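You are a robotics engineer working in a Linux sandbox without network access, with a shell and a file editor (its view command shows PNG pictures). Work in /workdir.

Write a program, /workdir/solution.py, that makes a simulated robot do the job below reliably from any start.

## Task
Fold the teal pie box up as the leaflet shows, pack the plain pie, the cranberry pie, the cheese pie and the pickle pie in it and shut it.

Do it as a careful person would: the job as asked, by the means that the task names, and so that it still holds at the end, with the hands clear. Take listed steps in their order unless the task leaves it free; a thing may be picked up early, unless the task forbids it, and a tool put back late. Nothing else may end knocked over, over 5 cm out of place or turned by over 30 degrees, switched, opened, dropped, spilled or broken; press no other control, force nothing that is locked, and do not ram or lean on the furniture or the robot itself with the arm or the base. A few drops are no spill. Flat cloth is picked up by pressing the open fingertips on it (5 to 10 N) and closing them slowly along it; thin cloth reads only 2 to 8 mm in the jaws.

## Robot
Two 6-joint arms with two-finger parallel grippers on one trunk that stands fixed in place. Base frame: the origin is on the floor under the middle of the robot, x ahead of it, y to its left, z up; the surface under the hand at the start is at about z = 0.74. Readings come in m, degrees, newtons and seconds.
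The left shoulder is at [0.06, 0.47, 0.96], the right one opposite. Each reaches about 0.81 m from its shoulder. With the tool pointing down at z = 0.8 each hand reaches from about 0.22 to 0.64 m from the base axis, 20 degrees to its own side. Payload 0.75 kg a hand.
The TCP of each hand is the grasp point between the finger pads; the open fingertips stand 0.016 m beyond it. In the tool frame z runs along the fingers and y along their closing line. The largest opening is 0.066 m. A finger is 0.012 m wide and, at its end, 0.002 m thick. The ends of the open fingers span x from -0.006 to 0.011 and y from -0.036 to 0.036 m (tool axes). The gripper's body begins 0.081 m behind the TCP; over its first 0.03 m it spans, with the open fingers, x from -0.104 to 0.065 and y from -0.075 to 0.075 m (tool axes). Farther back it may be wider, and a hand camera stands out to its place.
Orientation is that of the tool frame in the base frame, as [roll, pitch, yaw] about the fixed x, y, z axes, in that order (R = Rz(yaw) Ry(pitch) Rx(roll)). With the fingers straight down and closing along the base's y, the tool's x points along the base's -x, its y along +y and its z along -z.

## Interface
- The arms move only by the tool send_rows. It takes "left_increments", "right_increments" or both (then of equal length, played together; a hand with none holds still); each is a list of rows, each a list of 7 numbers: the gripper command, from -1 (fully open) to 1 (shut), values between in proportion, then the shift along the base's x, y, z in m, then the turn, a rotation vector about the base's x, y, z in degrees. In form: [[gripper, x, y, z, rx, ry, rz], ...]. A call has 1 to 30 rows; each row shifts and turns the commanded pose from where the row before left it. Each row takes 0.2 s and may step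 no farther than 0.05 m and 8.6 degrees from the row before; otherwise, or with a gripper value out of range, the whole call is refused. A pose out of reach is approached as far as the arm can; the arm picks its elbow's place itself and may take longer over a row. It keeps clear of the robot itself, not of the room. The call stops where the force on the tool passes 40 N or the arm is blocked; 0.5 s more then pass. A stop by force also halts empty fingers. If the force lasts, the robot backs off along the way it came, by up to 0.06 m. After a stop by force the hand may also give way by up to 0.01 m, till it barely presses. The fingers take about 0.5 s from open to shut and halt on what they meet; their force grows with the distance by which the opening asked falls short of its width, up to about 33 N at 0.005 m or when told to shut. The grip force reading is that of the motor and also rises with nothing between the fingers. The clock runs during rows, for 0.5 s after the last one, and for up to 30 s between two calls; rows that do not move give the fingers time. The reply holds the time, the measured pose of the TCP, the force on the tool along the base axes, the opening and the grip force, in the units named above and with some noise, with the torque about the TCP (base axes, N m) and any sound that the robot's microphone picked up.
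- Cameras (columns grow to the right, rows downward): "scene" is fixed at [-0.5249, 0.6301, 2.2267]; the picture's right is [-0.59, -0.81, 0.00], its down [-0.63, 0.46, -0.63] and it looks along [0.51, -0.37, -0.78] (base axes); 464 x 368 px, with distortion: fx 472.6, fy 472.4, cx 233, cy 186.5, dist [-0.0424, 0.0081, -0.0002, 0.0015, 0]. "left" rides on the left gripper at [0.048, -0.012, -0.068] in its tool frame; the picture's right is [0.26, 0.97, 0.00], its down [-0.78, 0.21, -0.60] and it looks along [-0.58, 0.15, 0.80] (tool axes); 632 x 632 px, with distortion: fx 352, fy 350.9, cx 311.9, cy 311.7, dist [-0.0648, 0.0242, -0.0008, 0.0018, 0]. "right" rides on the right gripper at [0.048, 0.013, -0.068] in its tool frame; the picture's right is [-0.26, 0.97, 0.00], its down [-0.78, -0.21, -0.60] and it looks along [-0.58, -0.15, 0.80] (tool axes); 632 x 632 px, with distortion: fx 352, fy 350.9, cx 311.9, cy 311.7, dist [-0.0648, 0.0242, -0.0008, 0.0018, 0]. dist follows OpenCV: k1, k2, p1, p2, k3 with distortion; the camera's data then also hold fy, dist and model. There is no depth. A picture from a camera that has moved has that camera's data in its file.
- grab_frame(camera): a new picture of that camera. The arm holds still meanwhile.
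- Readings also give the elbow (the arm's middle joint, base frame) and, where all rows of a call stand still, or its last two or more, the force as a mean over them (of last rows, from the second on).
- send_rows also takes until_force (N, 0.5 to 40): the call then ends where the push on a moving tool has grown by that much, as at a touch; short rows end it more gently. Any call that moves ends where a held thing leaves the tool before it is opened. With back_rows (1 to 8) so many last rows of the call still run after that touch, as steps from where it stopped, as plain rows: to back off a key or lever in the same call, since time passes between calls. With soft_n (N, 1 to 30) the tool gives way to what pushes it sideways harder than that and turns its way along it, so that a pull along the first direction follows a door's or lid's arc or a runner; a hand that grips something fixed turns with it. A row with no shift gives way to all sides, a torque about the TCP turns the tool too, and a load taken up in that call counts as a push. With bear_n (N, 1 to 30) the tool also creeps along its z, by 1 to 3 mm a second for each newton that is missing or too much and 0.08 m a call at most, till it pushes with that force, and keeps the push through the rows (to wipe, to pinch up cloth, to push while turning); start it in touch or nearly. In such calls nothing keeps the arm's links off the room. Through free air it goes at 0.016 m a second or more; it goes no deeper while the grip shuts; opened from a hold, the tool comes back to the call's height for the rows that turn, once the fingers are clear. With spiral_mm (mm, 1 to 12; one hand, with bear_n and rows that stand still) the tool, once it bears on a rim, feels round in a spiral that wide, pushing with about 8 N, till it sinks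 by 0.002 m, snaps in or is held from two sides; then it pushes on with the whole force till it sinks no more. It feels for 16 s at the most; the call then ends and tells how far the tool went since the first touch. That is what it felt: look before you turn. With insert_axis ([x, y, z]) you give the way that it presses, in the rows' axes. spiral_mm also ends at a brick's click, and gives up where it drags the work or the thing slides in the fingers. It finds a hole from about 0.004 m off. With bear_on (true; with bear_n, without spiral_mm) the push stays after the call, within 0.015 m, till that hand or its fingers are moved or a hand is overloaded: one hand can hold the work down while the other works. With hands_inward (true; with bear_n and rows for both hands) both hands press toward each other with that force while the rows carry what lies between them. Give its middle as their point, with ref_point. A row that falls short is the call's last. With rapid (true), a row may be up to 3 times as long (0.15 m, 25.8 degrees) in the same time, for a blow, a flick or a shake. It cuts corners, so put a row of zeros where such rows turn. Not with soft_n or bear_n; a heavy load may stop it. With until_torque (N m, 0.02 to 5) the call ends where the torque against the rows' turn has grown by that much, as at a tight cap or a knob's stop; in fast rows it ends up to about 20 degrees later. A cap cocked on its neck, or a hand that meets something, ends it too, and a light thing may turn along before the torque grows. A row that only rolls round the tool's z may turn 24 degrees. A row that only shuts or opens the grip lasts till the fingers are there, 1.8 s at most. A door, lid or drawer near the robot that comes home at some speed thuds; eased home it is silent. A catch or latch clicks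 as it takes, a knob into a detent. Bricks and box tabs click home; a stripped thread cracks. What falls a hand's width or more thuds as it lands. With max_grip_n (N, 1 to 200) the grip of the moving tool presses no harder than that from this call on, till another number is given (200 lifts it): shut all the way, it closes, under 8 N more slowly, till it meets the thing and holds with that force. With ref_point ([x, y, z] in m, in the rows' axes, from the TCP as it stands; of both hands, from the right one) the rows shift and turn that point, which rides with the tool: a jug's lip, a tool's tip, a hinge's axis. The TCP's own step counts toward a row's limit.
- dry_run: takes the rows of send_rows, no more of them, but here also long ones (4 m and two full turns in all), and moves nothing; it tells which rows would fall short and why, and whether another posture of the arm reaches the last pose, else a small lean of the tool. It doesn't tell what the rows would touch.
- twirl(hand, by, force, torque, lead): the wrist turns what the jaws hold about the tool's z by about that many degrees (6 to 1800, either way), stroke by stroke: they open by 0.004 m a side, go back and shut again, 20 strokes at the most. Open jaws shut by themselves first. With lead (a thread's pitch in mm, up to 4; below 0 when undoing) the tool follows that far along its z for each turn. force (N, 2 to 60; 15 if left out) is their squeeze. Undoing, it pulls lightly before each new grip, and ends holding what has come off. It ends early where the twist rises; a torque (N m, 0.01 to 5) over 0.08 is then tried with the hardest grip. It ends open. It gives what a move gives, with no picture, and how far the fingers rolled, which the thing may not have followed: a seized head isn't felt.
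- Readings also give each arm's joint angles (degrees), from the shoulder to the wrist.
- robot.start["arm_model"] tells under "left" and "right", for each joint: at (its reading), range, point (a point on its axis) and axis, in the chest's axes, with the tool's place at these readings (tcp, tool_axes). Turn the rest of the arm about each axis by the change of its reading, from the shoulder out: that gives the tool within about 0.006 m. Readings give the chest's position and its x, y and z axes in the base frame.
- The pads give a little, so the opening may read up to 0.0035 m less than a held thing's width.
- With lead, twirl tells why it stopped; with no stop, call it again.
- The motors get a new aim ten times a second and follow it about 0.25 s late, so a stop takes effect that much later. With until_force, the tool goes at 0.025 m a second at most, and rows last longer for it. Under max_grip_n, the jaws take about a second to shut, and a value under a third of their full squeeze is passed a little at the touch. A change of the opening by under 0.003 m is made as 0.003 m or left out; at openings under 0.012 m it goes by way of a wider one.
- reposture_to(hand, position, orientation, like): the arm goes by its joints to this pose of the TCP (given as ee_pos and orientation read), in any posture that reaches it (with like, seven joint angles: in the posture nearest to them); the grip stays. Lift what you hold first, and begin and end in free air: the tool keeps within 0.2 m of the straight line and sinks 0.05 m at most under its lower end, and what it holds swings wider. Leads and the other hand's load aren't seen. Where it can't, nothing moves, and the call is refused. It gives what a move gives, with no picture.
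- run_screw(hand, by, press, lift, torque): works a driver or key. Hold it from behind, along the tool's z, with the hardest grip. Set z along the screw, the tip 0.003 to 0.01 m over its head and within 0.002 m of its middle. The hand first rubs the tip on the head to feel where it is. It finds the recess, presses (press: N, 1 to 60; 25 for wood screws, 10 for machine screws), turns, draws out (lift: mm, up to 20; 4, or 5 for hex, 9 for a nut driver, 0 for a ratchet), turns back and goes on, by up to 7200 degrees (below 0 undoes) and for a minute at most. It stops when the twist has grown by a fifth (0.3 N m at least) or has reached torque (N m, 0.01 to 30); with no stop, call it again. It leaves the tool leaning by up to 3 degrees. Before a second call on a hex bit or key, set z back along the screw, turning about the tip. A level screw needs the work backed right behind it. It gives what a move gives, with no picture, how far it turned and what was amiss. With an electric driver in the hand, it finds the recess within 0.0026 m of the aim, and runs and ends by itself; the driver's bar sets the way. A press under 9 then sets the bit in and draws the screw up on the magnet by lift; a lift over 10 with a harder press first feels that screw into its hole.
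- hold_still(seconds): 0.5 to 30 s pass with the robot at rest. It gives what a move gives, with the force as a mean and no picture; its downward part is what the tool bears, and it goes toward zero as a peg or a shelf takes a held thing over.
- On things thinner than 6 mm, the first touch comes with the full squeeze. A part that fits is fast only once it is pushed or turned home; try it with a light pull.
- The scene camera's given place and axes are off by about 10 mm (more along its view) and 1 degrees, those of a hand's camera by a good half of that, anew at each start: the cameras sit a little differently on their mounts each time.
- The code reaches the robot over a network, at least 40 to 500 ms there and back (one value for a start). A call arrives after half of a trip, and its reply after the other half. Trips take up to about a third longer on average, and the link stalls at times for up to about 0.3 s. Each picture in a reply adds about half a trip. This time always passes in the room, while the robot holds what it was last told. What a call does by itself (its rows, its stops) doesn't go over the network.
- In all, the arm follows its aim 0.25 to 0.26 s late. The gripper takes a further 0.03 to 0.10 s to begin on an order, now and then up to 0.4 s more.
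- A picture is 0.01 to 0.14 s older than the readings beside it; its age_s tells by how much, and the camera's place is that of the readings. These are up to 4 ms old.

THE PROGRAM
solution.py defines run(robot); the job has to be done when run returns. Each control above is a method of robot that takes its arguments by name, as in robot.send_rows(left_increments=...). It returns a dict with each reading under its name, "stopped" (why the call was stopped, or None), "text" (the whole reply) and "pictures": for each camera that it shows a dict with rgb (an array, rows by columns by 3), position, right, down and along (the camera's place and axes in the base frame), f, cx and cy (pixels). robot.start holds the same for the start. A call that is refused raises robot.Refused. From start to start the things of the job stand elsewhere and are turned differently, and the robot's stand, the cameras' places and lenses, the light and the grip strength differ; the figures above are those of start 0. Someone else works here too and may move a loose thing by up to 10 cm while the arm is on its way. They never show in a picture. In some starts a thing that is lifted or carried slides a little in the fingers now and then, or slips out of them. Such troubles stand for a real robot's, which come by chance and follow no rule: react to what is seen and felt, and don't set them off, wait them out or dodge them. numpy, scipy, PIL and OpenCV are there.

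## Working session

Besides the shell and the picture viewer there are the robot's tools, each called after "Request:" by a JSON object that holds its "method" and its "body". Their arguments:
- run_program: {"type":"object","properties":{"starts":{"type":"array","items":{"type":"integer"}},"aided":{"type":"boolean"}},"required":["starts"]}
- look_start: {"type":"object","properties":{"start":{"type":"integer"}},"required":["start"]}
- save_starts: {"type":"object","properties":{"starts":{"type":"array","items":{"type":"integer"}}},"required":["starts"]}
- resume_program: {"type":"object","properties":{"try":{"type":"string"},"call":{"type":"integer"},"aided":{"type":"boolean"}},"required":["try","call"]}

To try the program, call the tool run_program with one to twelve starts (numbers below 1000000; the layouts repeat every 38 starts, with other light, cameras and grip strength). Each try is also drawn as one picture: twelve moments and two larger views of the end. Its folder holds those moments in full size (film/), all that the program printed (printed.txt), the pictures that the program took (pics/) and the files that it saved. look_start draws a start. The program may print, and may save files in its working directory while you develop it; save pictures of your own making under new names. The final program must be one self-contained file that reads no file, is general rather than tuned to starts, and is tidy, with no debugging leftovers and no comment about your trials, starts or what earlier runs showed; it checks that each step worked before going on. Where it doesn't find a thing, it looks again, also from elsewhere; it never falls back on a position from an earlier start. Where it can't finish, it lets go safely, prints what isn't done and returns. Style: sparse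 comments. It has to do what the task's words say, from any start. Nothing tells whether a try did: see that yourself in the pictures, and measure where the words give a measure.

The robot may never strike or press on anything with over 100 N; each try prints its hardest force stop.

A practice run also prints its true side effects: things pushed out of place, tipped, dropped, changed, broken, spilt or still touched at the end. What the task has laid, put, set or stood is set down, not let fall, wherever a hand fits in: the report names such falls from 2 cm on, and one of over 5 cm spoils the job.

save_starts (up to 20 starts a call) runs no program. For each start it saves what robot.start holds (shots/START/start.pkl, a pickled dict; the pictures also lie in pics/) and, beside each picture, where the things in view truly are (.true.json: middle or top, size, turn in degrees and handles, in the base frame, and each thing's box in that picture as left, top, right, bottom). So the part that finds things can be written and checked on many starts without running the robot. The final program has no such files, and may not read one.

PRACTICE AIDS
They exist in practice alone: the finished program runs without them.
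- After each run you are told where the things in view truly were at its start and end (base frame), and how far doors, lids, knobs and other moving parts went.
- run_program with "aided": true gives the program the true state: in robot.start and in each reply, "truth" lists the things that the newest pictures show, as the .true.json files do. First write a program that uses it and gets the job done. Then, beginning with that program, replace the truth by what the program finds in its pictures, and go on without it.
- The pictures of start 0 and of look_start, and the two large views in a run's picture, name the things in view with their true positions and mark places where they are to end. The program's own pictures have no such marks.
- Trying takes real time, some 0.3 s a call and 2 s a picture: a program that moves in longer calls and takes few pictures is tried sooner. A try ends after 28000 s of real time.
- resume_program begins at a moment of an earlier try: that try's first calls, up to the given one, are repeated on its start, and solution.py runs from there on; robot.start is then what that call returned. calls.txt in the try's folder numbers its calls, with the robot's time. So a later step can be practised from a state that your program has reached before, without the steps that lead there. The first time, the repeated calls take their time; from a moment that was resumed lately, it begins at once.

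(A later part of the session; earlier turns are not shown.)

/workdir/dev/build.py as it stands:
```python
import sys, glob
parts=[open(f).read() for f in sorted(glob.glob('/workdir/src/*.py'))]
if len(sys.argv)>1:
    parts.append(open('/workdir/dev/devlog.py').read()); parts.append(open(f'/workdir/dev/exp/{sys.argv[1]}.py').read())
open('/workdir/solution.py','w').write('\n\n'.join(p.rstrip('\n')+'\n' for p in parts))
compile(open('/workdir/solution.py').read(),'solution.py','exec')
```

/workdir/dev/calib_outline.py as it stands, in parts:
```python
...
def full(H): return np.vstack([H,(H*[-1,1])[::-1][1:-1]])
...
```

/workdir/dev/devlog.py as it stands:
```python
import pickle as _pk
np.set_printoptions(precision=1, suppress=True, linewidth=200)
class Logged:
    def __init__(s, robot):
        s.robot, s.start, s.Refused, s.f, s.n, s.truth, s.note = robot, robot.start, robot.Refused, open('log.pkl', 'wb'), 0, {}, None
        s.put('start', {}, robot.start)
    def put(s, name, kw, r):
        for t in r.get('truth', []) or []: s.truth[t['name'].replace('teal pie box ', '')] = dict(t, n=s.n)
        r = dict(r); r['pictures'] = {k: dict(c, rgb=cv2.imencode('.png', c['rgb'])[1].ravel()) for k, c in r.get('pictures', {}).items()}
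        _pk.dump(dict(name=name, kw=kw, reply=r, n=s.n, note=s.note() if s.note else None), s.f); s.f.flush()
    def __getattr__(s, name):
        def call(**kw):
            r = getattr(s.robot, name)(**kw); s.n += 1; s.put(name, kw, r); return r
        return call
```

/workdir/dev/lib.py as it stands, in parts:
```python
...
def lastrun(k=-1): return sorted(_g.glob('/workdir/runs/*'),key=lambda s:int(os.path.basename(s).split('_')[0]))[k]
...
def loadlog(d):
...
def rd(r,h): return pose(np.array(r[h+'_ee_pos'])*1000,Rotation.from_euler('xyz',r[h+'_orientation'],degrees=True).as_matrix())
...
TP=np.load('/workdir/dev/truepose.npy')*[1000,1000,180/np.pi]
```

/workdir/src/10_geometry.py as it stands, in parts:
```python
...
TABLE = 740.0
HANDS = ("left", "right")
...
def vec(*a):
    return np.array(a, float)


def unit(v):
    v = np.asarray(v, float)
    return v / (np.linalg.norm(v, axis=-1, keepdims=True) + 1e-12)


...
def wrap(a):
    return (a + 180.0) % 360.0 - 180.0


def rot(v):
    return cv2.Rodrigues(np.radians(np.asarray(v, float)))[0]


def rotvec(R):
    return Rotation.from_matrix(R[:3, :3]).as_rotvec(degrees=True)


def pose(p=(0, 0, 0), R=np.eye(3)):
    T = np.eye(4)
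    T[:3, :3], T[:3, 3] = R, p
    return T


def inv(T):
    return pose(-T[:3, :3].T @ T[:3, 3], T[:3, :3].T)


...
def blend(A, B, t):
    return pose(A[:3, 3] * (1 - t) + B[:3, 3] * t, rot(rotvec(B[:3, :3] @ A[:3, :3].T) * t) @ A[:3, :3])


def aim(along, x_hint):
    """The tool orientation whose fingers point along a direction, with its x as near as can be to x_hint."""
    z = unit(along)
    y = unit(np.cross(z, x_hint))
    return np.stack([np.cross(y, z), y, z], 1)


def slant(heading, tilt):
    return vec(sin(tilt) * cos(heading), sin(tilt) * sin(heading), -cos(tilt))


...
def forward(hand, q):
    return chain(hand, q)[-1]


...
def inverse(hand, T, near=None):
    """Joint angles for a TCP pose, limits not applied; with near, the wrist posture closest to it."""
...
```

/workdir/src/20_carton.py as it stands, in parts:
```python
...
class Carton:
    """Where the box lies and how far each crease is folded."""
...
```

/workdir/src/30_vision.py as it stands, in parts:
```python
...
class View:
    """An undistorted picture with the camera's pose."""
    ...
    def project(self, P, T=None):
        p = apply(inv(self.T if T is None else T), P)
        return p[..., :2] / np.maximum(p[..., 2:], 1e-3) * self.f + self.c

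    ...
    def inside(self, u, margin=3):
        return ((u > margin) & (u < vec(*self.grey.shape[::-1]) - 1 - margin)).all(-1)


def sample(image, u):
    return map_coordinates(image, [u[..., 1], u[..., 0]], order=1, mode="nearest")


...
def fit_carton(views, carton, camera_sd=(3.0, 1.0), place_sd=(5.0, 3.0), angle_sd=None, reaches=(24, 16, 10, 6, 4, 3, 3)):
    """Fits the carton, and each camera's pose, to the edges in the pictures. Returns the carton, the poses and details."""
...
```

View /workdir/view/m.png

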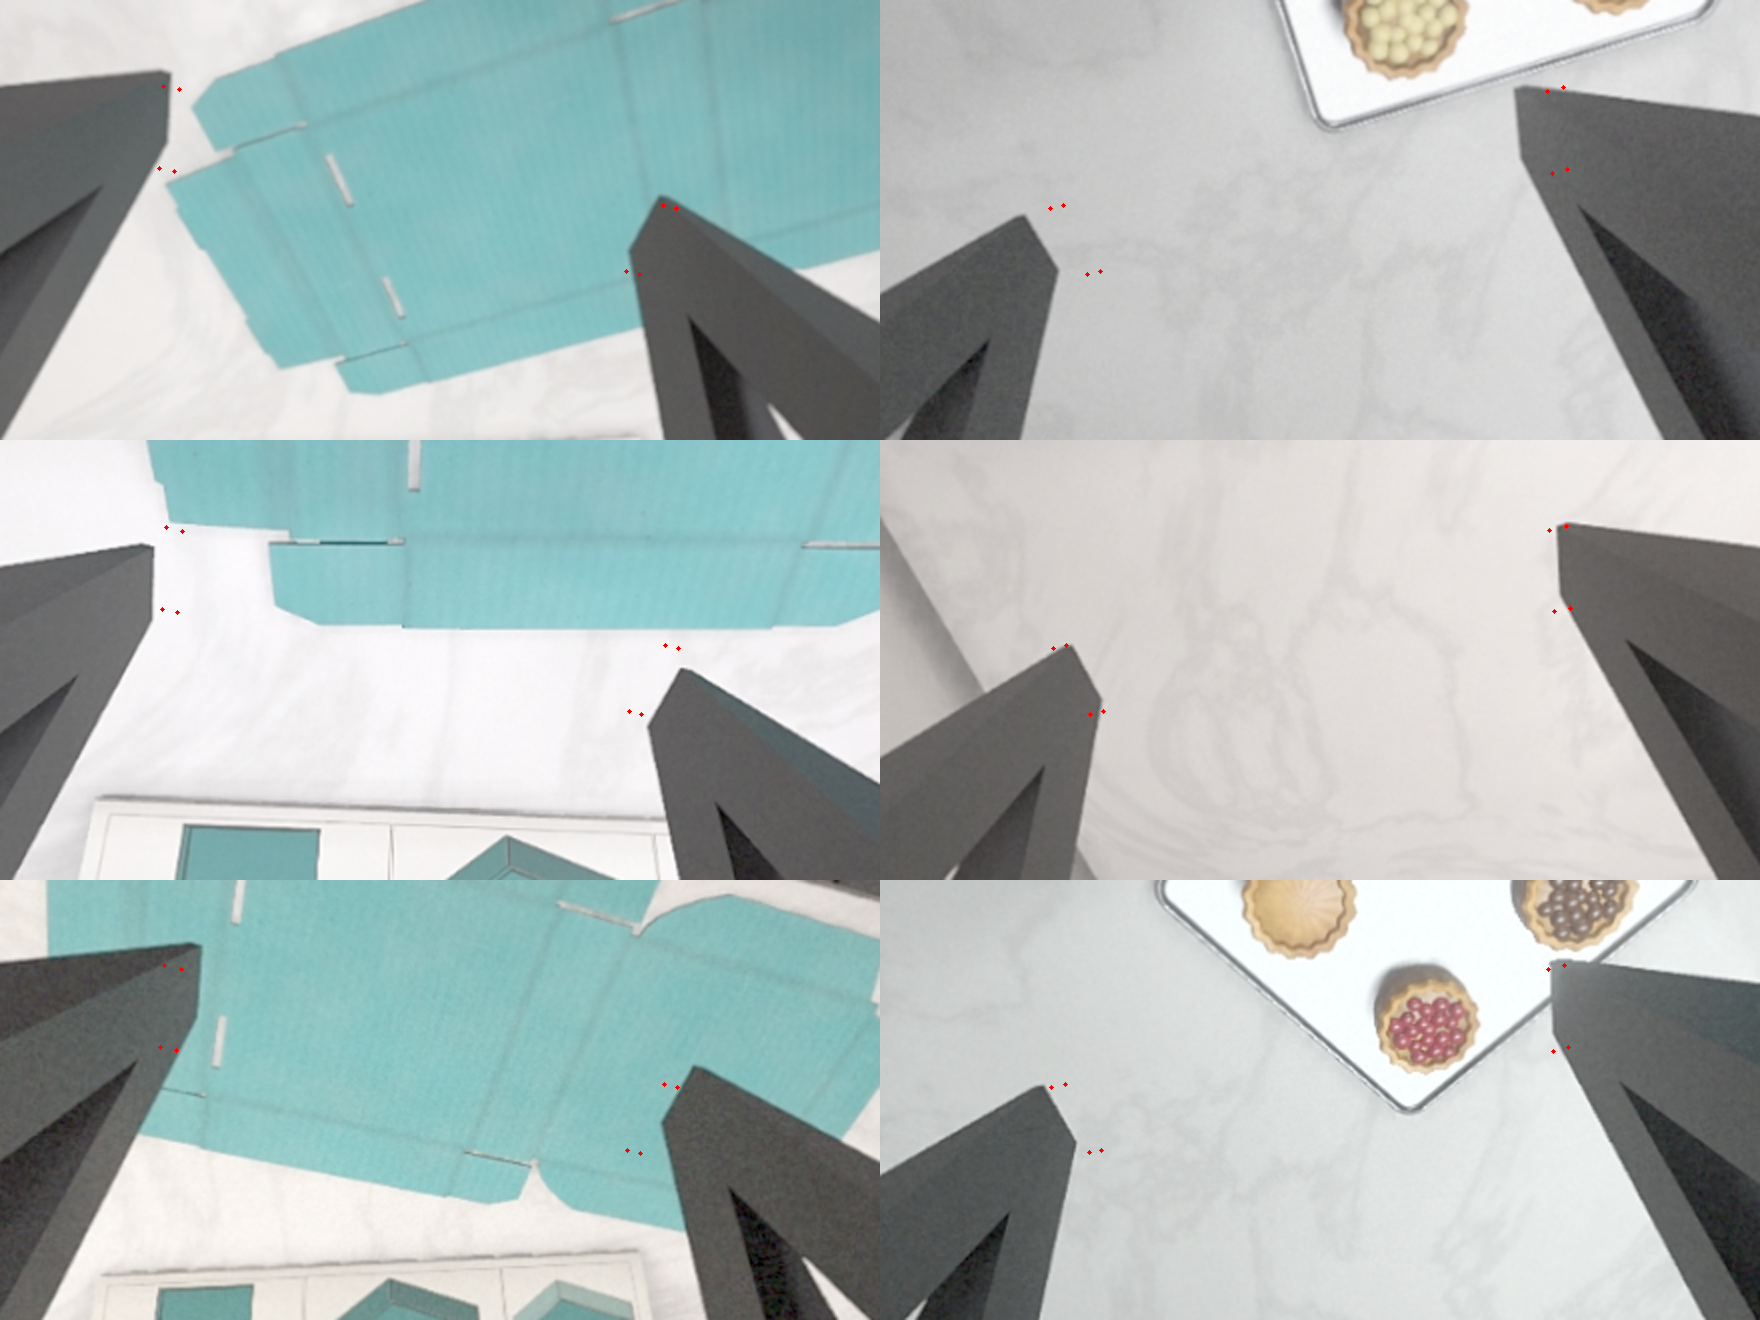

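```bash
cd /workdir; cat > dev/fing2.py <<'E'
exec(open('/workdir/dev/lib.py').read())
from scipy.optimize import least_squares
def lines(p):
    xa,xb,yi,t,s1,so,s2,si,z=p
    P=[];D=[]
    for s in (-1,1):
        for a,d,ks in [(vec(xb,33+yi+t,z),vec(s1,so,-1),np.arange(2,36,2.)),(vec(xa,33+yi,z),vec(-s2,si,-1),np.arange(2,50,2.)),(vec(xa,33+yi,z),vec(1,0,0),np.arange(1.5,9.1,.5))]:
            for k in ks: P.append((a+d*k)*[1,s,1]); D.append(d*[1,s,1])
    return np.array(P),np.array(D)
p0=vec(-5.3,5.3,0,1.5,0.2,0.42,0.37,0.07,16)
V=[];MR={h:[] for h in HANDS}
for s in range(38):
    d=pickle.load(open(f'shots/{s}/start.pkl','rb'))
    for h in HANDS:
        v=View(d['pictures'][h]); v.colour=v.teal=v.red=None; V.append((h,v)); MR[h].append((inv(rd(d,h))@v.T))
M0={h:pose(np.mean([m[:3,3] for m in MR[h]],0),Rotation.from_matrix([m[:3,:3] for m in MR[h]]).mean().as_matrix()) for h in HANDS}
for h in HANDS: print(M0[h][:3,3],rotvec(M0[h]))
def cam(h,x): return pose(M0[h][:3,3]+x[:3],rot(x[3:])@M0[h][:3,:3])
def meas(h,v,x,p,reach):
    P,D=lines(p); T=cam(h,x); u=v.project(P,T); t=unit(v.project(P+D*0.1,T)-u); n=t[:,::-1]*[1,-1]
    inn=np.c_[P[:,0]*0,np.sign(P[:,1])*(34+(18-P[:,2])*0.25),P[:,2]-2]; n*=np.sign(((u-v.project(inn,T))*n).sum(1))[:,None]
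    k=np.arange(-reach-4,reach+4.01,0.5); S=u[:,None]+n[:,None]*k[None,:,None]; g=sample(v.grey,S)
    d=g[:,9:-7]-g[:,7:-9]; sc=d*((g[:,:-16]<0.55*g[:,16:])&(g[:,:-16]<70))*v.inside(S[:,8:-8],6); j=sc.argmax(1); ok=sc.max(1)>8; j=np.clip(j,1,sc.shape[1]-2); i=np.arange(len(j))
    a,b,c=d[i,j-1],d[i,j],d[i,j+1]; e=k[8:-8][j]+0.5*np.clip(0.5*(a-c)/np.minimum(a-2*b+c,-1e-6),-1,1)
    return u+n*e[:,None],n,ok
def r1(x,h,v,p,m,sc):
    e=((v.project(lines(p)[0],cam(h,x))-m[0])*m[1]).sum(1)*m[2]; return np.r_[e/np.sqrt(1+abs(e)/sc)/sc/2,x/[3,3,3,.5,.5,.5]]
xs=np.zeros((len(V),6)); p=p0.copy()
for reach in (35,20,8,4,3,3):
    ms=[meas(h,v,x,p,reach) for (h,v),x in zip(V,xs)]; sc=max(reach/10,.3)
    for rep in range(3):
        H=np.diag(vec(1,1,1,1,3,3,3,3,100)**2);g=H@(p-p0);keep=[]
        for i,(h,v) in enumerate(V):
            f=lambda z:r1(z[:6],h,v,z[6:],ms[i],sc); z=np.r_[xs[i],p]; r=f(z); J=np.stack([(f(z+1e-4*e)-r)/1e-4 for e in np.eye(15)],1)
            A=J.T@J;b=J.T@r; Ai=np.linalg.inv(A[:6,:6]); H+=A[6:,6:]-A[6:,:6]@Ai@A[:6,6:]; g+=b[6:]-A[6:,:6]@Ai@b[:6]; keep.append((Ai,A[:6,6:],b[:6]))
        dp=-np.linalg.solve(H,g)*(reach<30); p=p+dp
        for i,(Ai,B,b) in enumerate(keep): xs[i]-=Ai@(b+B@dp)
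    E=np.array([np.where(m[2],((v.project(lines(p)[0],cam(h,x))-m[0])*m[1]).sum(1),np.nan) for (h,v),x,m in zip(V,xs,ms)])
    print(reach,np.round(p,3).tolist(),np.nanmedian(abs(E)),np.sort(np.nanmedian(abs(E),1))[-3:])
print('mean',xs[::2].mean(0),xs[1::2].mean(0),'sd',xs.std(0)); print(np.round(np.nanmedian(E[::2],0),1)); print(xs[36],xs[37])
E
python3 dev/fing2.py 2>&1 | grep -v Warn
```

```text
[ 47.26 -12.84 -67.62] [-31.15 -23.98  72.44]
[ 47.57  12.53 -67.29] [-25.66 -33.37 100.8 ]
35 [-5.3, 5.3, 0.0, 1.5, 0.2, 0.42, 0.37, 0.07, 16.0] 1.8832753862176972 [6.54 8.61 9.56]
20 [-2.028, 7.606, -0.277, 2.294, 0.207, 0.421, 0.352, 0.096, 16.0] 0.21372236519602753 [1.36 1.46 6.53]
8 [-1.968, 7.665, -0.301, 2.459, 0.208, 0.418, 0.353, 0.097, 16.0] 0.11799454218050878 [0.68 0.96 3.24]
4 [-1.853, 7.753, -0.278, 2.559, 0.206, 0.423, 0.358, 0.099, 16.0] 0.08679670052645087 [0.27 0.57 2.38]
3 [-1.741, 7.849, -0.27, 2.613, 0.205, 0.427, 0.363, 0.101, 16.0] 0.08034098816197537 [0.24 0.25 2.26]
3 [-1.718, 7.868, -0.274, 2.626, 0.206, 0.425, 0.362, 0.101, 16.0] 0.08000857867133152 [0.24 0.27 1.95]
mean [-0.18  0.22 -0.27 -0.17 -0.05 -0.1 ] [-0.78 -0.13  0.94  0.05 -0.   -0.01] sd [3.73 3.19 6.2  0.33 0.3  0.37]
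[-0.  -0.  -0.  -0.  -0.  -0.  -0.  -0.   0.   0.  -0.  -0.  -0.   0.   0.  -0.  -0.   0.1  0.   0.   0.  -0.  -0.  -0.  -0.   0.   0.   0.   0.  -0.  -0.  -0.  -0.
 -0.   0.  -0.   0.  -0.  -0.  -0.  -0.  -0.1 -0.1 -0.1 -0.1 -0.  -0.   0.   0.   0.   0.   0.   0.   0.1  0.1  0.1  0.1  0.   0.   0.  -0.   0.  -0.   0.   0.   0.
 -0.   0.   0.  -0.   0.   0.1  0.   0.   0.  -0.1 -0.  -0.  -0.  -0.   0.   0.  -0.  -0.  -0.  -0.  -0.1 -0.   0.   0.   0.  -0.   0.   0.   0.   0.   0.   0.   0.
  0.   0.  -0.  -0.   0.   0.   0.  -0.  -0.  -0.   0.  -0.  -0.  -0.  -0. ]
[-1.66 -2.37  0.81 -0.27 -0.05  0.04] [-0.64  0.96  4.05  0.1  -0.18  0.17]
```

```bash
cd /workdir
cat > dev/exp/fric.py <<'E'
def run(robot):
    robot=Logged(robot); r=robot.start
    rng=np.random.default_rng(int(r['left_ee_pos'][0]*1e4))
    def rd(r,h): return pose(np.array(r[h+'_ee_pos'])*1000,Rotation.from_euler('xyz',r[h+'_orientation'],degrees=True).as_matrix())
    cmd={h:rd(r,h) for h in HANDS}
    robot.note=lambda:{h:cmd[h].copy() for h in HANDS}
    def go(goal,n):
        kw={}
        for h,G in goal.items():
            kw[h+'_increments']=[[-1,*(G[:3,3]-cmd[h][:3,3])/1000/n,*rotvec(G[:3,:3]@cmd[h][:3,:3].T)/n]]*n; cmd[h]=G
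        r=robot.send_rows(**kw)
        if r['stopped'] or 'reach' in r['text']: print(r['text'])
    for c,tl in [((380,130,850),0),((400,120,850),35),((330,200,850),10)]:
        base={'left':pose(c,aim(slant(-55,tl),-X)),'right':pose(vec(*c)*[1,-1,1],aim(slant(55,tl),-X))}
        go(base,14)
        for i in range(8):
            goal={h:pose(base[h][:3,3]+rng.uniform(-30,30,3),rot(rng.uniform(-5,5,3))@base[h][:3,:3]) for h in HANDS}; A=dict(cmd)
            for t in (0.25,0.5,1): go({h:blend(A[h],goal[h],t) for h in HANDS},3 if t<1 else 5)
        for i in range(2): go(dict(cmd),3)
E
python3 dev/build.py fric
```

```text
(no output)
```

Request:
{"method": "run_program", "body": {"starts": [3,6]}}

```text
start 3: the program ran to its end; ended at 127 s after 81 calls; force stops 0; side effects: none; picture: runs/007_start3/film.png
truly, at the start (base frame, m): teal pie box middle [0.469, 0.091, 0.741], turned -16.0 degrees; plain pie middle [0.408, -0.348, 0.76], turned -48.0 degrees; teal pie box inside top [0.469, 0.092, 0.743], turned -16.0 degrees; cranberry pie middle [0.466, -0.414, 0.76], turned -8.0 degrees; cheese pie middle [0.474, -0.289, 0.76], turned 32.0 degrees; pickle pie middle [0.532, -0.355, 0.76], turned 72.0 degrees; teal pie box left front ear middle [0.332, 0.008, 0.741], turned to -0.0 degrees (shut 90.0, open 0.0); teal pie box inner wall middle [0.424, -0.069, 0.741], turned to 0.0 degrees (shut 90.0, open 0.0); teal pie box wall top middle [0.43, -0.044, 0.741], turned to 0.0 degrees (shut 90.0, open 0.0); teal pie box front wall middle [0.437, -0.019, 0.741], turned to -0.0 degrees (shut 90.0, open 0.0); teal pie box left side middle [0.363, 0.12, 0.741], turned to 0.0 degrees (shut 90.0, open 0.0); pie tray middle [0.47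, -0.351, 0.744], turned -48.0 degrees; teal pie box right front ear middle [0.542, -0.051, 0.741], turned to -0.0 degrees (shut 90.0, open 0.0); teal pie box left back ear middle [0.395, 0.23, 0.741], turned to 0.0 degrees (shut 90.0, open 0.0); teal pie box right side middle [0.574, 0.061, 0.741], turned to 0.0 degrees (shut 90.0, open 0.0); teal pie box back wall middle [0.5, 0.201, 0.741], turned to -0.0 degrees (shut 90.0, open 0.0)
truly, at the end (base frame, m): teal pie box middle [0.469, 0.091, 0.741], turned -16.0 degrees; plain pie middle [0.408, -0.348, 0.76], turned -48.0 degrees; teal pie box inside top [0.469, 0.092, 0.743], turned -16.0 degrees; cranberry pie middle [0.466, -0.414, 0.76], turned -8.0 degrees; cheese pie middle [0.474, -0.289, 0.76], turned 32.0 degrees; pickle pie middle [0.532, -0.355, 0.76], turned 72.0 degrees; teal pie box left back ear middle [0.395, 0.23, 0.741], turned to 0.0 degrees (shut 90.0, open 0.0); teal pie box left side middle [0.363, 0.12, 0.741], turned to 0.0 degrees (shut 90.0, open 0.0); teal pie box left lid wing middle [0.434, 0.336, 0.741], turned to 0.0 degrees (shut 90.0, open 0.0); teal pie box inner wall middle [0.424, -0.069, 0.741], turned to 0.0 degrees (shut 90.0, open 0.0); teal pie box back wall middle [0.5, 0.201, 0.741], turned to -0.0 degrees (shut 90.0, open 0.0); teal pie box wall top middle [0.43, -0.044, 0.741], turned to 0.0 degrees (shut 90.0, open 0.0); teal pie box left front ear middle [0.332, 0.008, 0.741], turned to -0.0 degrees (shut 90.0, open 0.0); teal pie box front wall middle [0.437, -0.019, 0.741], turned to -0.0 degrees (shut 90.0, open 0.0); teal pie box lid middle [0.529, 0.306, 0.741], turned to 0.0 degrees (shut 90.0, open 0.0); pie tray middle [0.47, -0.351, 0.744], turned -48.0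 degrees
truly, parts that move: teal pie box left front ear turns from 90 (shut) to 0 (open) degrees: -0 at the start, -0 to -0 on the way, -0 at the end; teal pie box inner wall turns from 90 (shut) to 0 (open) degrees: 0 at the start, 0 to 0 on the way, 0 at the end; teal pie box wall top turns from 90 (shut) to 0 (open) degrees: 0 at the start, 0 to 0 on the way, 0 at the end; teal pie box front wall turns from 90 (shut) to 0 (open) degrees: -0 at the start, -0 to -0 on the way, -0 at the end; teal pie box left side turns from 90 (shut) to 0 (open) degrees: 0 at the start, 0 to 0 on the way, 0 at the end; teal pie box right front ear turns from 90 (shut) to 0 (open) degrees: -0 at the start, -0 to -0 on the way, -0 at the end; teal pie box left back ear turns from 90 (shut) to 0 (open) degrees: 0 at the start, 0 to 0 on the way, 0 at the end; teal pie box right side turns from 90 (shut) to 0 (open) degrees: 0 at the start, 0 to 0 on the way, 0 at the end

start 6: the program ran to its end; ended at 114 s after 81 calls; force stops 0; side effects: none; picture: runs/007_start6/film.png
truly, at the start (base frame, m): teal pie box middle [0.478, 0.069, 0.741], turned -24.0 degrees; plain pie middle [0.489, -0.232, 0.76], turned -122.0 degrees; teal pie box inside top [0.479, 0.071, 0.743], turned -24.0 degrees; cranberry pie middle [0.442, -0.307, 0.76], turned -82.0 degrees; cheese pie middle [0.563, -0.279, 0.76], turned -42.0 degrees; pickle pie middle [0.516, -0.354, 0.76], turned -2.0 degrees; teal pie box left front ear middle [0.331, 0.008, 0.741], turned to -0.0 degrees (shut 90.0, open 0.0); teal pie box left side middle [0.379, 0.114, 0.741], turned to 0.0 degrees (shut 90.0, open 0.0); teal pie box front wall middle [0.431, -0.035, 0.741], turned to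 -0.0 degrees (shut 90.0, open 0.0); teal pie box wall top middle [0.421, -0.058, 0.741], turned to 0.0 degrees (shut 90.0, open 0.0); teal pie box inner wall middle [0.41, -0.082, 0.741], turned to 0.0 degrees (shut 90.0, open 0.0); pie tray middle [0.502, -0.293, 0.744], turned -122.0 degrees; teal pie box left back ear middle [0.425, 0.218, 0.741], turned to 0.0 degrees (shut 90.0, open 0.0); teal pie box right front ear middle [0.53, -0.082, 0.741], turned to -0.0 degrees (shut 90.0, open 0.0); teal pie box back wall middle [0.525, 0.174, 0.741], turned to -0.0 degrees (shut 90.0, open 0.0); teal pie box right side middle [0.578, 0.025, 0.741], turned to 0.0 degrees (shut 90.0, open 0.0)
truly, at the end (base frame, m): teal pie box middle [0.478, 0.069, 0.741], turned -24.0 degrees; plain pie middle [0.489, -0.232, 0.76], turned -122.0 degrees; teal pie box inside top [0.479, 0.071, 0.743], turned -24.0 degrees; cranberry pie middle [0.442, -0.307, 0.76], turned -82.0 degrees; cheese pie middle [0.563, -0.279, 0.76], turned -42.0 degrees; pickle pie middle [0.516, -0.354, 0.76], turned -2.0 degrees; teal pie box left side middle [0.379, 0.114, 0.741], turned to 0.0 degrees (shut 90.0, open 0.0); teal pie box left back ear middle [0.425, 0.218, 0.741], turned to 0.0 degrees (shut 90.0, open 0.0); teal pie box inner wall middle [0.41, -0.082, 0.741], turned to 0.0 degrees (shut 90.0, open 0.0); teal pie box wall top middle [0.421, -0.058, 0.741], turned to 0.0 degrees (shut 90.0, open 0.0); teal pie box front wall middle [0.431, -0.035, 0.741], turned to -0.0 degrees (shut 90.0, open 0.0); teal pie box left front ear middle [0.331, 0.008, 0.741], turned to -0.0 degrees (shut 90.0, open 0.0); teal pie box left lid wing middle [0.48, 0.317, 0.741], turned to 0.0 degrees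 (shut 90.0, open 0.0); teal pie box back wall middle [0.525, 0.174, 0.741], turned to -0.0 degrees (shut 90.0, open 0.0); pie tray middle [0.502, -0.293, 0.744], turned -122.0 degrees; teal pie box right front ear middle [0.53, -0.082, 0.741], turned to -0.0 degrees (shut 90.0, open 0.0)
truly, parts that move: teal pie box left front ear turns from 90 (shut) to 0 (open) degrees: -0 at the start, -0 to -0 on the way, -0 at the end; teal pie box left side turns from 90 (shut) to 0 (open) degrees: 0 at the start, 0 to 0 on the way, 0 at the end; teal pie box front wall turns from 90 (shut) to 0 (open) degrees: -0 at the start, -0 to -0 on the way, -0 at the end; teal pie box wall top turns from 90 (shut) to 0 (open) degrees: 0 at the start, 0 to 0 on the way, 0 at the end; teal pie box inner wall turns from 90 (shut) to 0 (open) degrees: 0 at the start, 0 to 0 on the way, 0 at the end; teal pie box left back ear turns from 90 (shut) to 0 (open) degrees: 0 at the start, 0 to 0 on the way, 0 at the end; teal pie box right front ear turns from 90 (shut) to 0 (open) degrees: -0 at the start, -0 to -0 on the way, -0 at the end; teal pie box back wall turns from 90 (shut) to 0 (open) degrees: -0 at the start, -0 to -0 on the way, -0 at the end
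```

```bash
cd /workdir; cat > dev/an4.py <<'E'
exec(open('/workdir/dev/lib.py').read())
from scipy.optimize import least_squares
np.set_printoptions(precision=2,suppress=True,linewidth=200)
for k in (-2,-1):
  L=loadlog(lastrun(k))
  for h in HANDS:
    C=[e['note'][h] for e in L[1:]]; E=[rd(e['reply'],h) for e in L[1:]]; q=np.array([inverse(h,T) for T in E]); E0=rd(L[0]['reply'],h)
    def model(p):
        qc=np.array([inverse(h,pose(T[:3,3]+p[12:15],T[:3,:3]@E0[:3,:3].T@rot(p[15:18])@E0[:3,:3])) for T in C])+p[6:12]
        out=[q[0]]
        for i in range(1,len(C)): out.append(np.clip(q[i-1],qc[i]-p[:6],qc[i]+p[:6]))
        return np.array(out),qc
    r=least_squares(lambda p:np.r_[((model(p)[0]-q)*[5,5,4,1,2,.5]).ravel(),p[6:12]*0.5,p[12:15]*.1,p[15:]*.5],np.r_[np.full(6,.4),np.zeros(12)],loss='soft_l1',max_nfev=15)
    m,qc=model(r.x); e=np.array([forward(h,a)[:3,3]-T[:3,3] for a,T in zip(m,E)])
    print(h,'play',r.x[:6],'bias',r.x[6:12],'off',r.x[12:],'res',(m-q).std(0),'mm',e.std(0),'raw',np.std([T[:3,3]-c[:3,3] for T,c in zip(E,C)],0))
    if k==-1 and h=='left':
        for i in range(1,20): print(qc[i]-qc[i-1],q[i]-qc[i],L[i+1]['reply'][h+'_force'],L[i+1]['reply'][h+'_moment'])
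E
python3 dev/an4.py
```

```text
left play [0.17 0.78 0.45 0.27 0.19 0.28] bias [-0.13  1.2   0.92  0.02 -0.05 -0.09] off [ 4.17 -3.37 15.87 -1.67 -1.17  0.09] res [0.09 0.19 0.12 0.58 0.16 0.64] mm [0.88 0.54 1.32] raw [1.47 1.62 4.55]
right play [0.18 0.79 0.46 0.3  0.23 0.35] bias [ 0.14  1.5  -0.79  0.32  0.2  -0.07] off [ 1.28 -3.85  2.39 -0.38 -0.72  0.07] res [0.1  0.11 0.17 0.56 0.19 0.59] mm [0.83 0.73 0.77] raw [1.74 1.59 4.31]
left play [-0.32  0.71  0.46  0.27  0.26  0.25] bias [-0.    2.18 -0.58  0.02 -0.34 -0.24] off [-0.18  3.96 14.47 -0.99 -0.77  0.23] res [0.21 0.13 0.2  0.41 0.23 0.46] mm [1.31 1.24 1.03] raw [1.98 1.67 4.76]
[ 1.02  0.34 -2.13 -1.17  2.29  1.06] [-0.53 -0.18  0.98 -0.   -0.34 -0.08] [-1.4, 0.9, -3.1] [-0.11, -0.15, -0.02]
[ 1.    0.42 -2.24 -1.12  2.35  0.94] [-0.48 -0.61  0.7   0.07 -0.15  0.19] [-3.1, 4.0, -0.1] [-0.07, -0.14, -0.01]
[ 1.93  1.11 -4.81 -2.09  4.86  1.53] [-0.5  -0.92  0.74  0.24 -0.05 -0.09] [-5.3, 5.1, -1.1] [-0.05, -0.15, 0.03]
[-0.65  0.92  0.81  0.04 -2.64 -0.69] [-0.15 -0.79 -0.3  -0.09  0.57  0.59] [1.6, -1.3, 1.2] [0.15, 0.05, -0.03]
[-0.65  0.99  0.7   0.06 -2.6  -0.71] [-0.23 -0.92 -0.2  -0.07  0.46  0.4 ] [1.1, 0.5, 2.2] [0.11, 0.07, -0.02]
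[-1.31  2.2   1.06  0.18 -5.08 -1.47] [-0.27 -0.82 -0.18 -0.03  0.21  0.35] [2.0, -1.1, 2.4] [0.05, 0.14, 0.02]
[-0.74 -0.68  0.72  1.53  0.39 -1.5 ] [-0.19 -0.11 -0.62 -0.18  0.13  0.28] [1.8, -0.1, -0.1] [-0.13, -0.06, 0.04]
[-0.75 -0.65  0.69  1.5   0.45 -1.49] [-0.06  0.47 -0.3  -0.38 -0.15  0.48] [2.5, -3.4, -1.2] [-0.13, -0.06, 0.05]
[-1.52 -1.22  1.28  2.92  1.05 -2.93] [ 0.08  0.77 -0.08 -0.39 -0.41  0.37] [3.8, -4.9, -3.2] [-0.13, -0.08, 0.01]
[ 0.53 -0.23  0.44 -1.02  0.44  2.32] [-0.31  0.76 -0.14 -0.03 -0.52  0.11] [4.6, -5.5, -2.4] [-0.08, -0.12, -0.02]
[ 0.53 -0.2   0.41 -0.98  0.49  2.3 ] [-0.27  0.83 -0.3   0.01 -0.32  0.04] [3.9, -4.4, -3.7] [-0.06, -0.18, -0.04]
[ 1.04 -0.32  0.72 -1.84  1.11  4.51] [-0.11  0.79 -0.31 -0.16 -0.17  0.06] [3.6, -5.1, -3.5] [-0.08, -0.1, 0.0]
[ 0.34 -1.72  3.31  0.71 -3.58 -0.81] [-0.37  0.92 -0.44 -0.09  0.3   0.42] [4.8, -4.3, -0.6] [0.05, 0.14, -0.02]
[ 0.34 -1.64  3.2   0.76 -3.54 -0.89] [-0.49  0.74 -0.36 -0.12  0.23  0.28] [5.1, -4.9, -1.5] [0.07, 0.11, 0.01]
[ 0.68 -3.02  6.11  1.75 -7.02 -2.08] [-0.43  0.48 -0.19 -0.32  0.23  0.5 ] [3.4, -4.2, -1.6] [0.05, 0.13, 0.04]
[-0.52  0.53 -0.49  0.6   0.23  0.26] [-0.16 -0.09  0.23 -0.05  0.11  0.05] [-1.4, 3.0, -2.3] [-0.09, -0.03, 0.03]
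[-0.52  0.53 -0.49  0.6   0.23  0.27] [-0.04 -0.63  0.51 -0.4   0.03 -0.06] [-1.3, 1.6, 0.1] [0.08, 0.14, 0.04]
[-1.03  1.08 -1.    1.19  0.48  0.56] [ 0.04 -0.59  0.06 -0.56  0.2   0.21] [-3.2, 3.7, 0.8] [-0.14, -0.01, 0.03]
[-0.04  1.53 -3.04 -1.53  3.37 -0.15] [-0.28 -0.75  0.45  0.33 -0.09  0.12] [-3.1, 3.5, 0.7] [-0.09, -0.09, -0.02]
right play [0.21 0.73 0.48 0.31 0.25 0.34] bias [ 0.39  1.13  0.45  0.1  -0.21  0.1 ] off [ 4.71 -1.71  7.52  0.21 -0.9  -0.1 ] res [0.13 0.16 0.23 0.65 0.22 0.67] mm [0.96 0.84 1.32] raw [1.95 1.56 4.62]
```

```bash
cd /workdir
cat > src/35_find.py <<'E'
# ---------------------------------------------------------------- finding the fingers and the blank

TIP_X, TIP_Z, TIP_WIDTH, TIP_THICK, MAX_OPEN = 3.1, 16.0, 9.6, 2.6, 66.0
NOMINAL_MOUNT = {"left": pose((47.3, -12.7, -67.6), rot((-31.15, -23.98, 72.44))),
                 "right": pose((47.3, 12.6, -67.2), rot((-25.66, -33.37, 100.8)))}
MOUNT_SD = vec(3.5, 3.5, 3.5, 0.4, 0.4, 0.4)


def _finger_lines():
    a, b = TIP_X - TIP_WIDTH / 2, TIP_X + TIP_WIDTH / 2
    lines = ((vec(b, 35.35, TIP_Z), vec(0.206, 0.425, -1), np.arange(2, 36, 2.0)),
             (vec(a, 32.73, TIP_Z), vec(-0.362, 0.101, -1), np.arange(2, 50, 2.0)),
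             (vec(a, 32.73, TIP_Z), X, np.arange(1.5, 8.6, 0.5)))
    both = [((p + d * k) * [1, s, 1], d * [1, s, 1]) for s in (-1, 1) for p, d, ks in lines for k in ks]
    return np.array([p for p, _ in both]), np.array([d for _, d in both])


FINGER_POINTS, FINGER_WAYS = _finger_lines()


def mounted(hand, d):
    return pose(NOMINAL_MOUNT[hand][:3, 3] + d[:3], rot(d[3:]) @ NOMINAL_MOUNT[hand][:3, :3])


def fit_mount(hand, views):
    """The camera's offset on its hand from the outline of the open fingers, with its information matrix."""
    P = FINGER_POINTS
    core = np.c_[P[:, 0] * 0 + TIP_X, np.sign(P[:, 1]) * (34 + (18 - P[:, 2]) * 0.25), P[:, 2] - 2]
    darkest = np.max([v.grey for v in views], 0)
    view = views[0]

    def outline(d):
        T = mounted(hand, d)
        u = view.project(P, T)
        n = unit(view.project(P + 0.1 * FINGER_WAYS, T) - u)[:, ::-1] * [1, -1]
        return u, n * np.sign(((u - view.project(core, T)) * n).sum(1))[:, None]

    def contrast(d):
        u, n = outline(d)
        return np.minimum(np.log((sample(darkest, u + 5 * n) + 10) / (sample(darkest, u - 5 * n) + 10)), 0.8).mean()

    steps = np.arange(-10, 10.1, 2.0)
    d = max((vec(x, y, z, 0, 0, 0) for x in steps for y in steps for z in (-7, 0, 7)), key=contrast)
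    for reach in (12, 8, 5, 3, 3):
        u, n = outline(d)
        k = np.arange(-reach - 4, reach + 4.01, 0.5)
        g = sample(darkest, u[:, None] + n[:, None] * k[None, :, None])
        rise = (g[:, 9:-7] - g[:, 7:-9]) * (g[:, :-16] < 0.6 * g[:, 16:])
        peak = rise * (rise > 0.6 * rise.max(1, keepdims=True))
        offset = (peak * k[8:-8]).sum(1) / (peak.sum(1) + 1e-6)
        found = (rise.max(1) > 8) & view.inside(u, 10)
        J = np.stack([((outline(d + 0.01 * e)[0] - u) * n).sum(1) / 0.01 for e in np.eye(6)], 1)
        step, scale = np.zeros(6), 0.15 * reach
        for _ in range(4):
            w = found / (1 + ((offset - J @ step) / scale) ** 2) / (3 * scale) ** 2
            H = J.T @ (J * w[:, None]) + np.diag(MOUNT_SD ** -2.0)
            step = np.linalg.solve(H, J.T @ (w * offset) - d / MOUNT_SD ** 2)
        d = d + step
    if (found & (np.abs(offset - J @ step) < 0.7)).mean() < 0.6:
        return np.zeros(6), np.diag(MOUNT_SD ** -2.0)
    return d, np.linalg.inv(np.linalg.inv(H) + np.diag(vec(0.2, 0.2, 0.4, 0.05, 0.05, 0.05) ** 2))


CELL = 5.0
GRID = np.stack(np.meshgrid(np.arange(-50, 850, CELL), np.arange(-500, 750, CELL), [TABLE + CARD], indexing="ij"), -1)[:, :, 0]


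def table_map(view):
    """The table seen from above: 1 where it is teal, -1 where it is bare, 0 where the picture does not tell."""
    u = view.project(GRID)
    seen = view.inside(u) & ((GRID - view.T[:3, 3]) @ view.T[:3, 2] > 30)
    teal, grey = sample(view.teal, u), sample(view.grey, u)
    bright = grey > 0.45 * np.percentile(view.grey, 90)
    return (seen * (((teal > 0.28) & (grey > 35)) * 1.0 - ((teal < 0.15) & bright))).astype(np.float32)


def blank_guesses(evidence, yaws, count):
    """The best places of the flat blank in a table map, as (score, x, y, yaw)."""
    half, found = 76, []
    for yaw in yaws:
        shape = np.zeros((2 * half + 1,) * 2, np.uint8)
        for outline in OUTLINES:
            corners = (outline - [0, 80]) @ rot(Z * yaw)[:2, :2].T / CELL + half
            cv2.fillPoly(shape, [np.round(corners[:, ::-1] * 8).astype(np.int32)], 1, shift=3)
        kernel = 2.0 * shape - cv2.dilate(shape, np.ones((9, 9), np.uint8))
        score = cv2.filter2D(evidence, -1, kernel.astype(np.float32), borderType=cv2.BORDER_CONSTANT)
        i = np.unravel_index(score.argmax(), score.shape)
        found.append((score[i], *(GRID[i] - rot(Z * yaw) @ vec(0, 80, 0))[:2], yaw))
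    best = []
    for guess in sorted(found, reverse=True):
        if all(abs(wrap(guess[3] - other[3])) > 20 for other in best):
            best.append(guess)
    return best[:count]


WIDE_SEARCH = (44, 34, 24, 16, 10, 6, 4, 3, 3)


def sight_blank(view, yaws, count=1):
    """The camera's pose relative to the flat blank, with the details of the fit; None if the blank is not made out."""
    fits = []
    for _, x, y, yaw in blank_guesses(table_map(view), yaws, count):
        carton, (T,), info = fit_carton([view], Carton(x, y, yaw), (15.0, 4.0), (0.01, 0.01), reaches=WIDE_SEARCH)
        fits.append((info["hits"], inv(carton.T) @ T, carton, info))
    hits, relative, carton, info = max(fits, key=lambda f: f[0])
    return (relative, carton, info) if hits > 70 and hits > 0.8 * info["found"] else None
E
cat > dev/t_find.py <<'E'
exec(open('/workdir/dev/lib.py').read())
import time
np.set_printoptions(precision=1,suppress=True,linewidth=200)
for s in range(38):
    d=pickle.load(open(f'shots/{s}/start.pkl','rb')); V={k:View(c) for k,c in d['pictures'].items()}; t=time.time()
    ms=[fit_mount(h,[V[h]])[0] for h in HANDS]
    g=blank_guesses(sum(table_map(v) for v in V.values()),np.arange(-180,180,5),2)
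    r=sight_blank(V['left'],g[0][3]+np.arange(-10,11,2.5))
    print(s,*ms,'err',np.array(g[0][1:])-TP[s],int(g[0][0]),int(g[1][0]),r and (r[2]['hits'],r[2]['found']),round(time.time()-t,1))
E
python3 dev/t_find.py
```

```text
0 [ 0.7  1.6  0.4  0.2 -0.1 -0.4] [-0.3  4.7  2.3 -0.2  0.3  0.7] err [21.  -1.4  1.1] 8244 7800 (299, 319) 0.7
1 [-1.7 -2.3 11.4 -0.5 -0.1  0.1] [ 0.1  3.8 -3.7 -0.  -0.1  0.3] err [-14.2 -12.6   1.2] 8959 8568 (337, 340) 0.6
2 [-7.9  2.1  3.4  0.3  0.1 -0. ] [ 2.6  2.  -2.3 -0.3  0.1 -0.3] err [ 9.6 -3.1  1.6] 9387 8704 (320, 323) 0.6
3 [ 1.4 -2.2 -2.9 -0.2 -0.3  0.1] [-3.9  0.   0.2  0.5 -0.4 -0.5] err [ 0.4 -3.1  0.7] 8867 8142 (312, 313) 0.6
4 [-3.7  1.8 -1.1 -0.1 -0.1  0.3] [-6.5  1.8 -0.9  0.  -0.2 -0.6] err [-4.3 -7.2 -1.9] 9963 9348 (303, 306) 0.6
5 [-1.1 -1.2 -1.6 -0.3  0.1 -0.6] [-5.8 -1.4  2.2  0.1 -0.4 -0.4] err [ 11.  -16.7  -0.4] 9119 8135 (346, 346) 0.6
6 [-2.7  1.6  3.4  0.1 -0.3 -0.1] [-3.7  1.3  3.2 -0.6 -0.6  0.5] err [ 7.8 -7.  -0.8] 8310 7605 (330, 332) 0.6
7 [ 3.5  4.1 -3.7 -0.2 -0.2 -0.6] [-1.6  0.3 11.4 -0.3  0.2 -0.1] err [-6.9 -6.2 -0.5] 10452 9514 (190, 194) 0.6
8 [ 3.1 -6.  -8.5 -0.3 -0.2 -0. ] [-2.1 -4.7  3.4 -0.3  0.   0.1] err [15.2  8.6 -6.1] 5079 5030 (163, 168) 0.6
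9 [-2.6  7.9  7.2 -0.3 -0.2  0.6] [ 1.3  3.7  3.7 -0.1 -0.2 -0.2] err [  4.2 -12.1  -0.5] 10226 9058 (333, 344) 0.6
10 [-4.7 -3.7 -6.  -0.1 -0.8 -0.2] [ 1.4  4.8 -8.7  0.3  0.3 -0.1] err [-3.  -5.3 -1.9] 9364 8574 (230, 241) 0.6
11 [ 0.8  1.   8.6 -0.2  0.1  0.2] [ 2.3 -1.6  0.1 -0.4 -0.1  0.2] err [ 14.3 -19.5  -0.9] 7907 7615 (169, 170) 0.5
12 [-3.7  8.3  7.6 -0.3  0.  -0.4] [ 1.7  0.5 -7.1 -0.1 -0.2 -0.2] err [3.1 5.4 0.9] 10064 9278 (367, 377) 0.6
13 [ 2.1  0.2 -1.5 -0.4  0.  -0.1] [5.1 0.5 7.7 0.1 0.3 0.2] err [ 2.8 16.7 -0.6] 9261 8577 (145, 149) 0.6
14 [ 2.1  0.7  1.5 -0.   0.3 -0.4] [-4.3 -4.6  0.8  0.   0.   0. ] err [-7.1  8.5  1.5] 9777 9161 (227, 230) 0.6
15 [-6.4 -2.3  4.  -0.2  0.3 -0.1] [ 2.6 -3.2 -2.9  0.2 -0.4 -0.2] err [-18.3 -10.2  -0.3] 10337 9433 (313, 315) 0.6
16 [ 2.  -2.7  5.8  0.4 -0.1 -0.4] [0. 0. 0. 0. 0. 0.] err [18.8  4.7 -4.8] 10150 9140 (376, 377) 0.6
17 [ 1.6 -1.1 -6.5 -0.4 -0.2 -0.1] [ 2.7  0.5 -3.1  0.1  0.2  0. ] err [-19.7 -11.7   1.1] 10790 10165 (355, 356) 0.6
18 [-1.7 -2.4  0.8 -0.2 -0.   0.1] [-0.4  0.8  3.9  0.1 -0.1  0.1] err [-2.5 -5.4 -3.4] 8718 8317 (279, 279) 0.6
19 [-2.7 -0.5 -1.1 -0.3 -0.3  0.2] [ 4.7  3.5 -7.5 -0.3  0.1 -0.1] err [ -7.4 -12.1   0.6] 11617 10523 (307, 308) 0.6
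20 [-3.2  2.2 -5.9 -0.3  0.4  0.1] [ 2.   4.6 -2.7  0.   0.2 -0.7] err [16.  10.1 -2.5] 9205 8322 (340, 342) 0.7
21 [-2.1  3.1  4.4  0.  -0.1  0.2] [-4.7 -0.4  2.9  0.5  0.2 -0.5] err [ -0.7 -17.6   0.5] 11217 9976 (285, 288) 0.6
22 [  9.5   5.1 -10.4  -0.1   0.4  -0.2] [-1.7 -4.1 -1.3  0.2 -0.2 -0.2] err [ 9.  -9.1  1.4] 8295 7748 (280, 294) 0.7
23 [ 3.8 -3.   1.7  0.2  0.1  0.1] [-1.3  3.9 -7.7 -0.2  0.1  0.4] err [  6.5 -10.3  -1.1] 6833 6259 (206, 210) 0.6
24 [-0.1  3.3 -1.3 -0.4  0.2 -0. ] [ 2.1  2.4 -4.7  0.7  0.2 -0.1] err [0.1 1.7 1.9] 9092 8753 (210, 214) 0.6
25 [0. 0. 0. 0. 0. 0.] [0. 0. 0. 0. 0. 0.] err [ -0.3 -14.8  -0.6] 9958 9188 (295, 298) 0.6
26 [ 1.1  7.5 -3.7 -0.6  0.1 -0.3] [ 1.9 -0.4  1.1  0.2 -0.2 -0.1] err [9.  6.6 1.5] 8207 7870 (305, 327) 0.6
27 [-4.  -2.1 -0.8 -0.1 -0.2 -0. ] [ 2.8 -3.1 -1.7 -0.   0.3  0.5] err [-9.4 -4.2  1.5] 9687 8980 (303, 305) 0.6
28 [-4.6  0.9 -3.8 -0.2 -0.3 -0.4] [-3.6 -1.6  9.7  0.3 -0.2 -0.3] err [ 1.6  8.5 -4.6] 9063 8639 (281, 286) 0.6
29 [0. 0. 0. 0. 0. 0.] [ 7.  -1.4  2.3  0.2  0.1 -0.1] err [13.7  0.   2.5] 10545 9641 (288, 299) 0.6
30 [ 3.1 -1.8 -7.2 -0.4 -0.2 -0. ] [-4.1  1.   5.1 -0.  -0.  -0.1] err [10.5 16.6  3.8] 7440 7321 (291, 292) 0.6
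31 [-0.3 -1.1  6.   0.3 -0.2 -0.3] [-1.1 -3.6 -2.4  0.2  0.1  0.2] err [-2.6 -5.9 -3.3] 10484 9583 (272, 273) 0.6
32 [ 1.5 -3.2 -1.5  0.1  0.2 -0. ] [-9.4 -1.4  6.2  0.5 -0.2 -0.1] err [ 0.1 18.  -1.3] 8404 7975 (173, 174) 0.6
33 [ 0.2 -4.5 -4.2 -0.1 -0.  -0.2] [ 2.9 -1.1 -6.2  0.2  0.3  0.1] err [-5.2  4.   2. ] 8705 8086 (253, 255) 0.6
34 [ 3.1 -3.8 -5.4 -0.4 -0.   0.4] [0. 0. 0. 0. 0. 0.] err [17.8  6.6  0.4] 8331 7609 (184, 185) 0.6
35 [ 8.  -3.  -5.3 -0.3  0.1  0.2] [ 2.4 -5.3 -4.   0.2  0.3 -0.2] err [10.  -6.8  0.8] 7693 7337 (246, 247) 0.6
36 [ 2.1  7.1  1.2 -0.2  0.1  0.7] [-3.  -4.6  4.4  0.1 -0.3  0.5] err [ 3.8 22.3 -2.9] 10803 9715 (276, 287) 0.6
37 [-4.5 -3.2 10.3  0.2 -0.3  0. ] [ 1.2  1.5 -0.1  0.2 -0.1 -0. ] err [ -2.6 -24.7  -1.3] 9742 9177 (313, 314) 0.5
```

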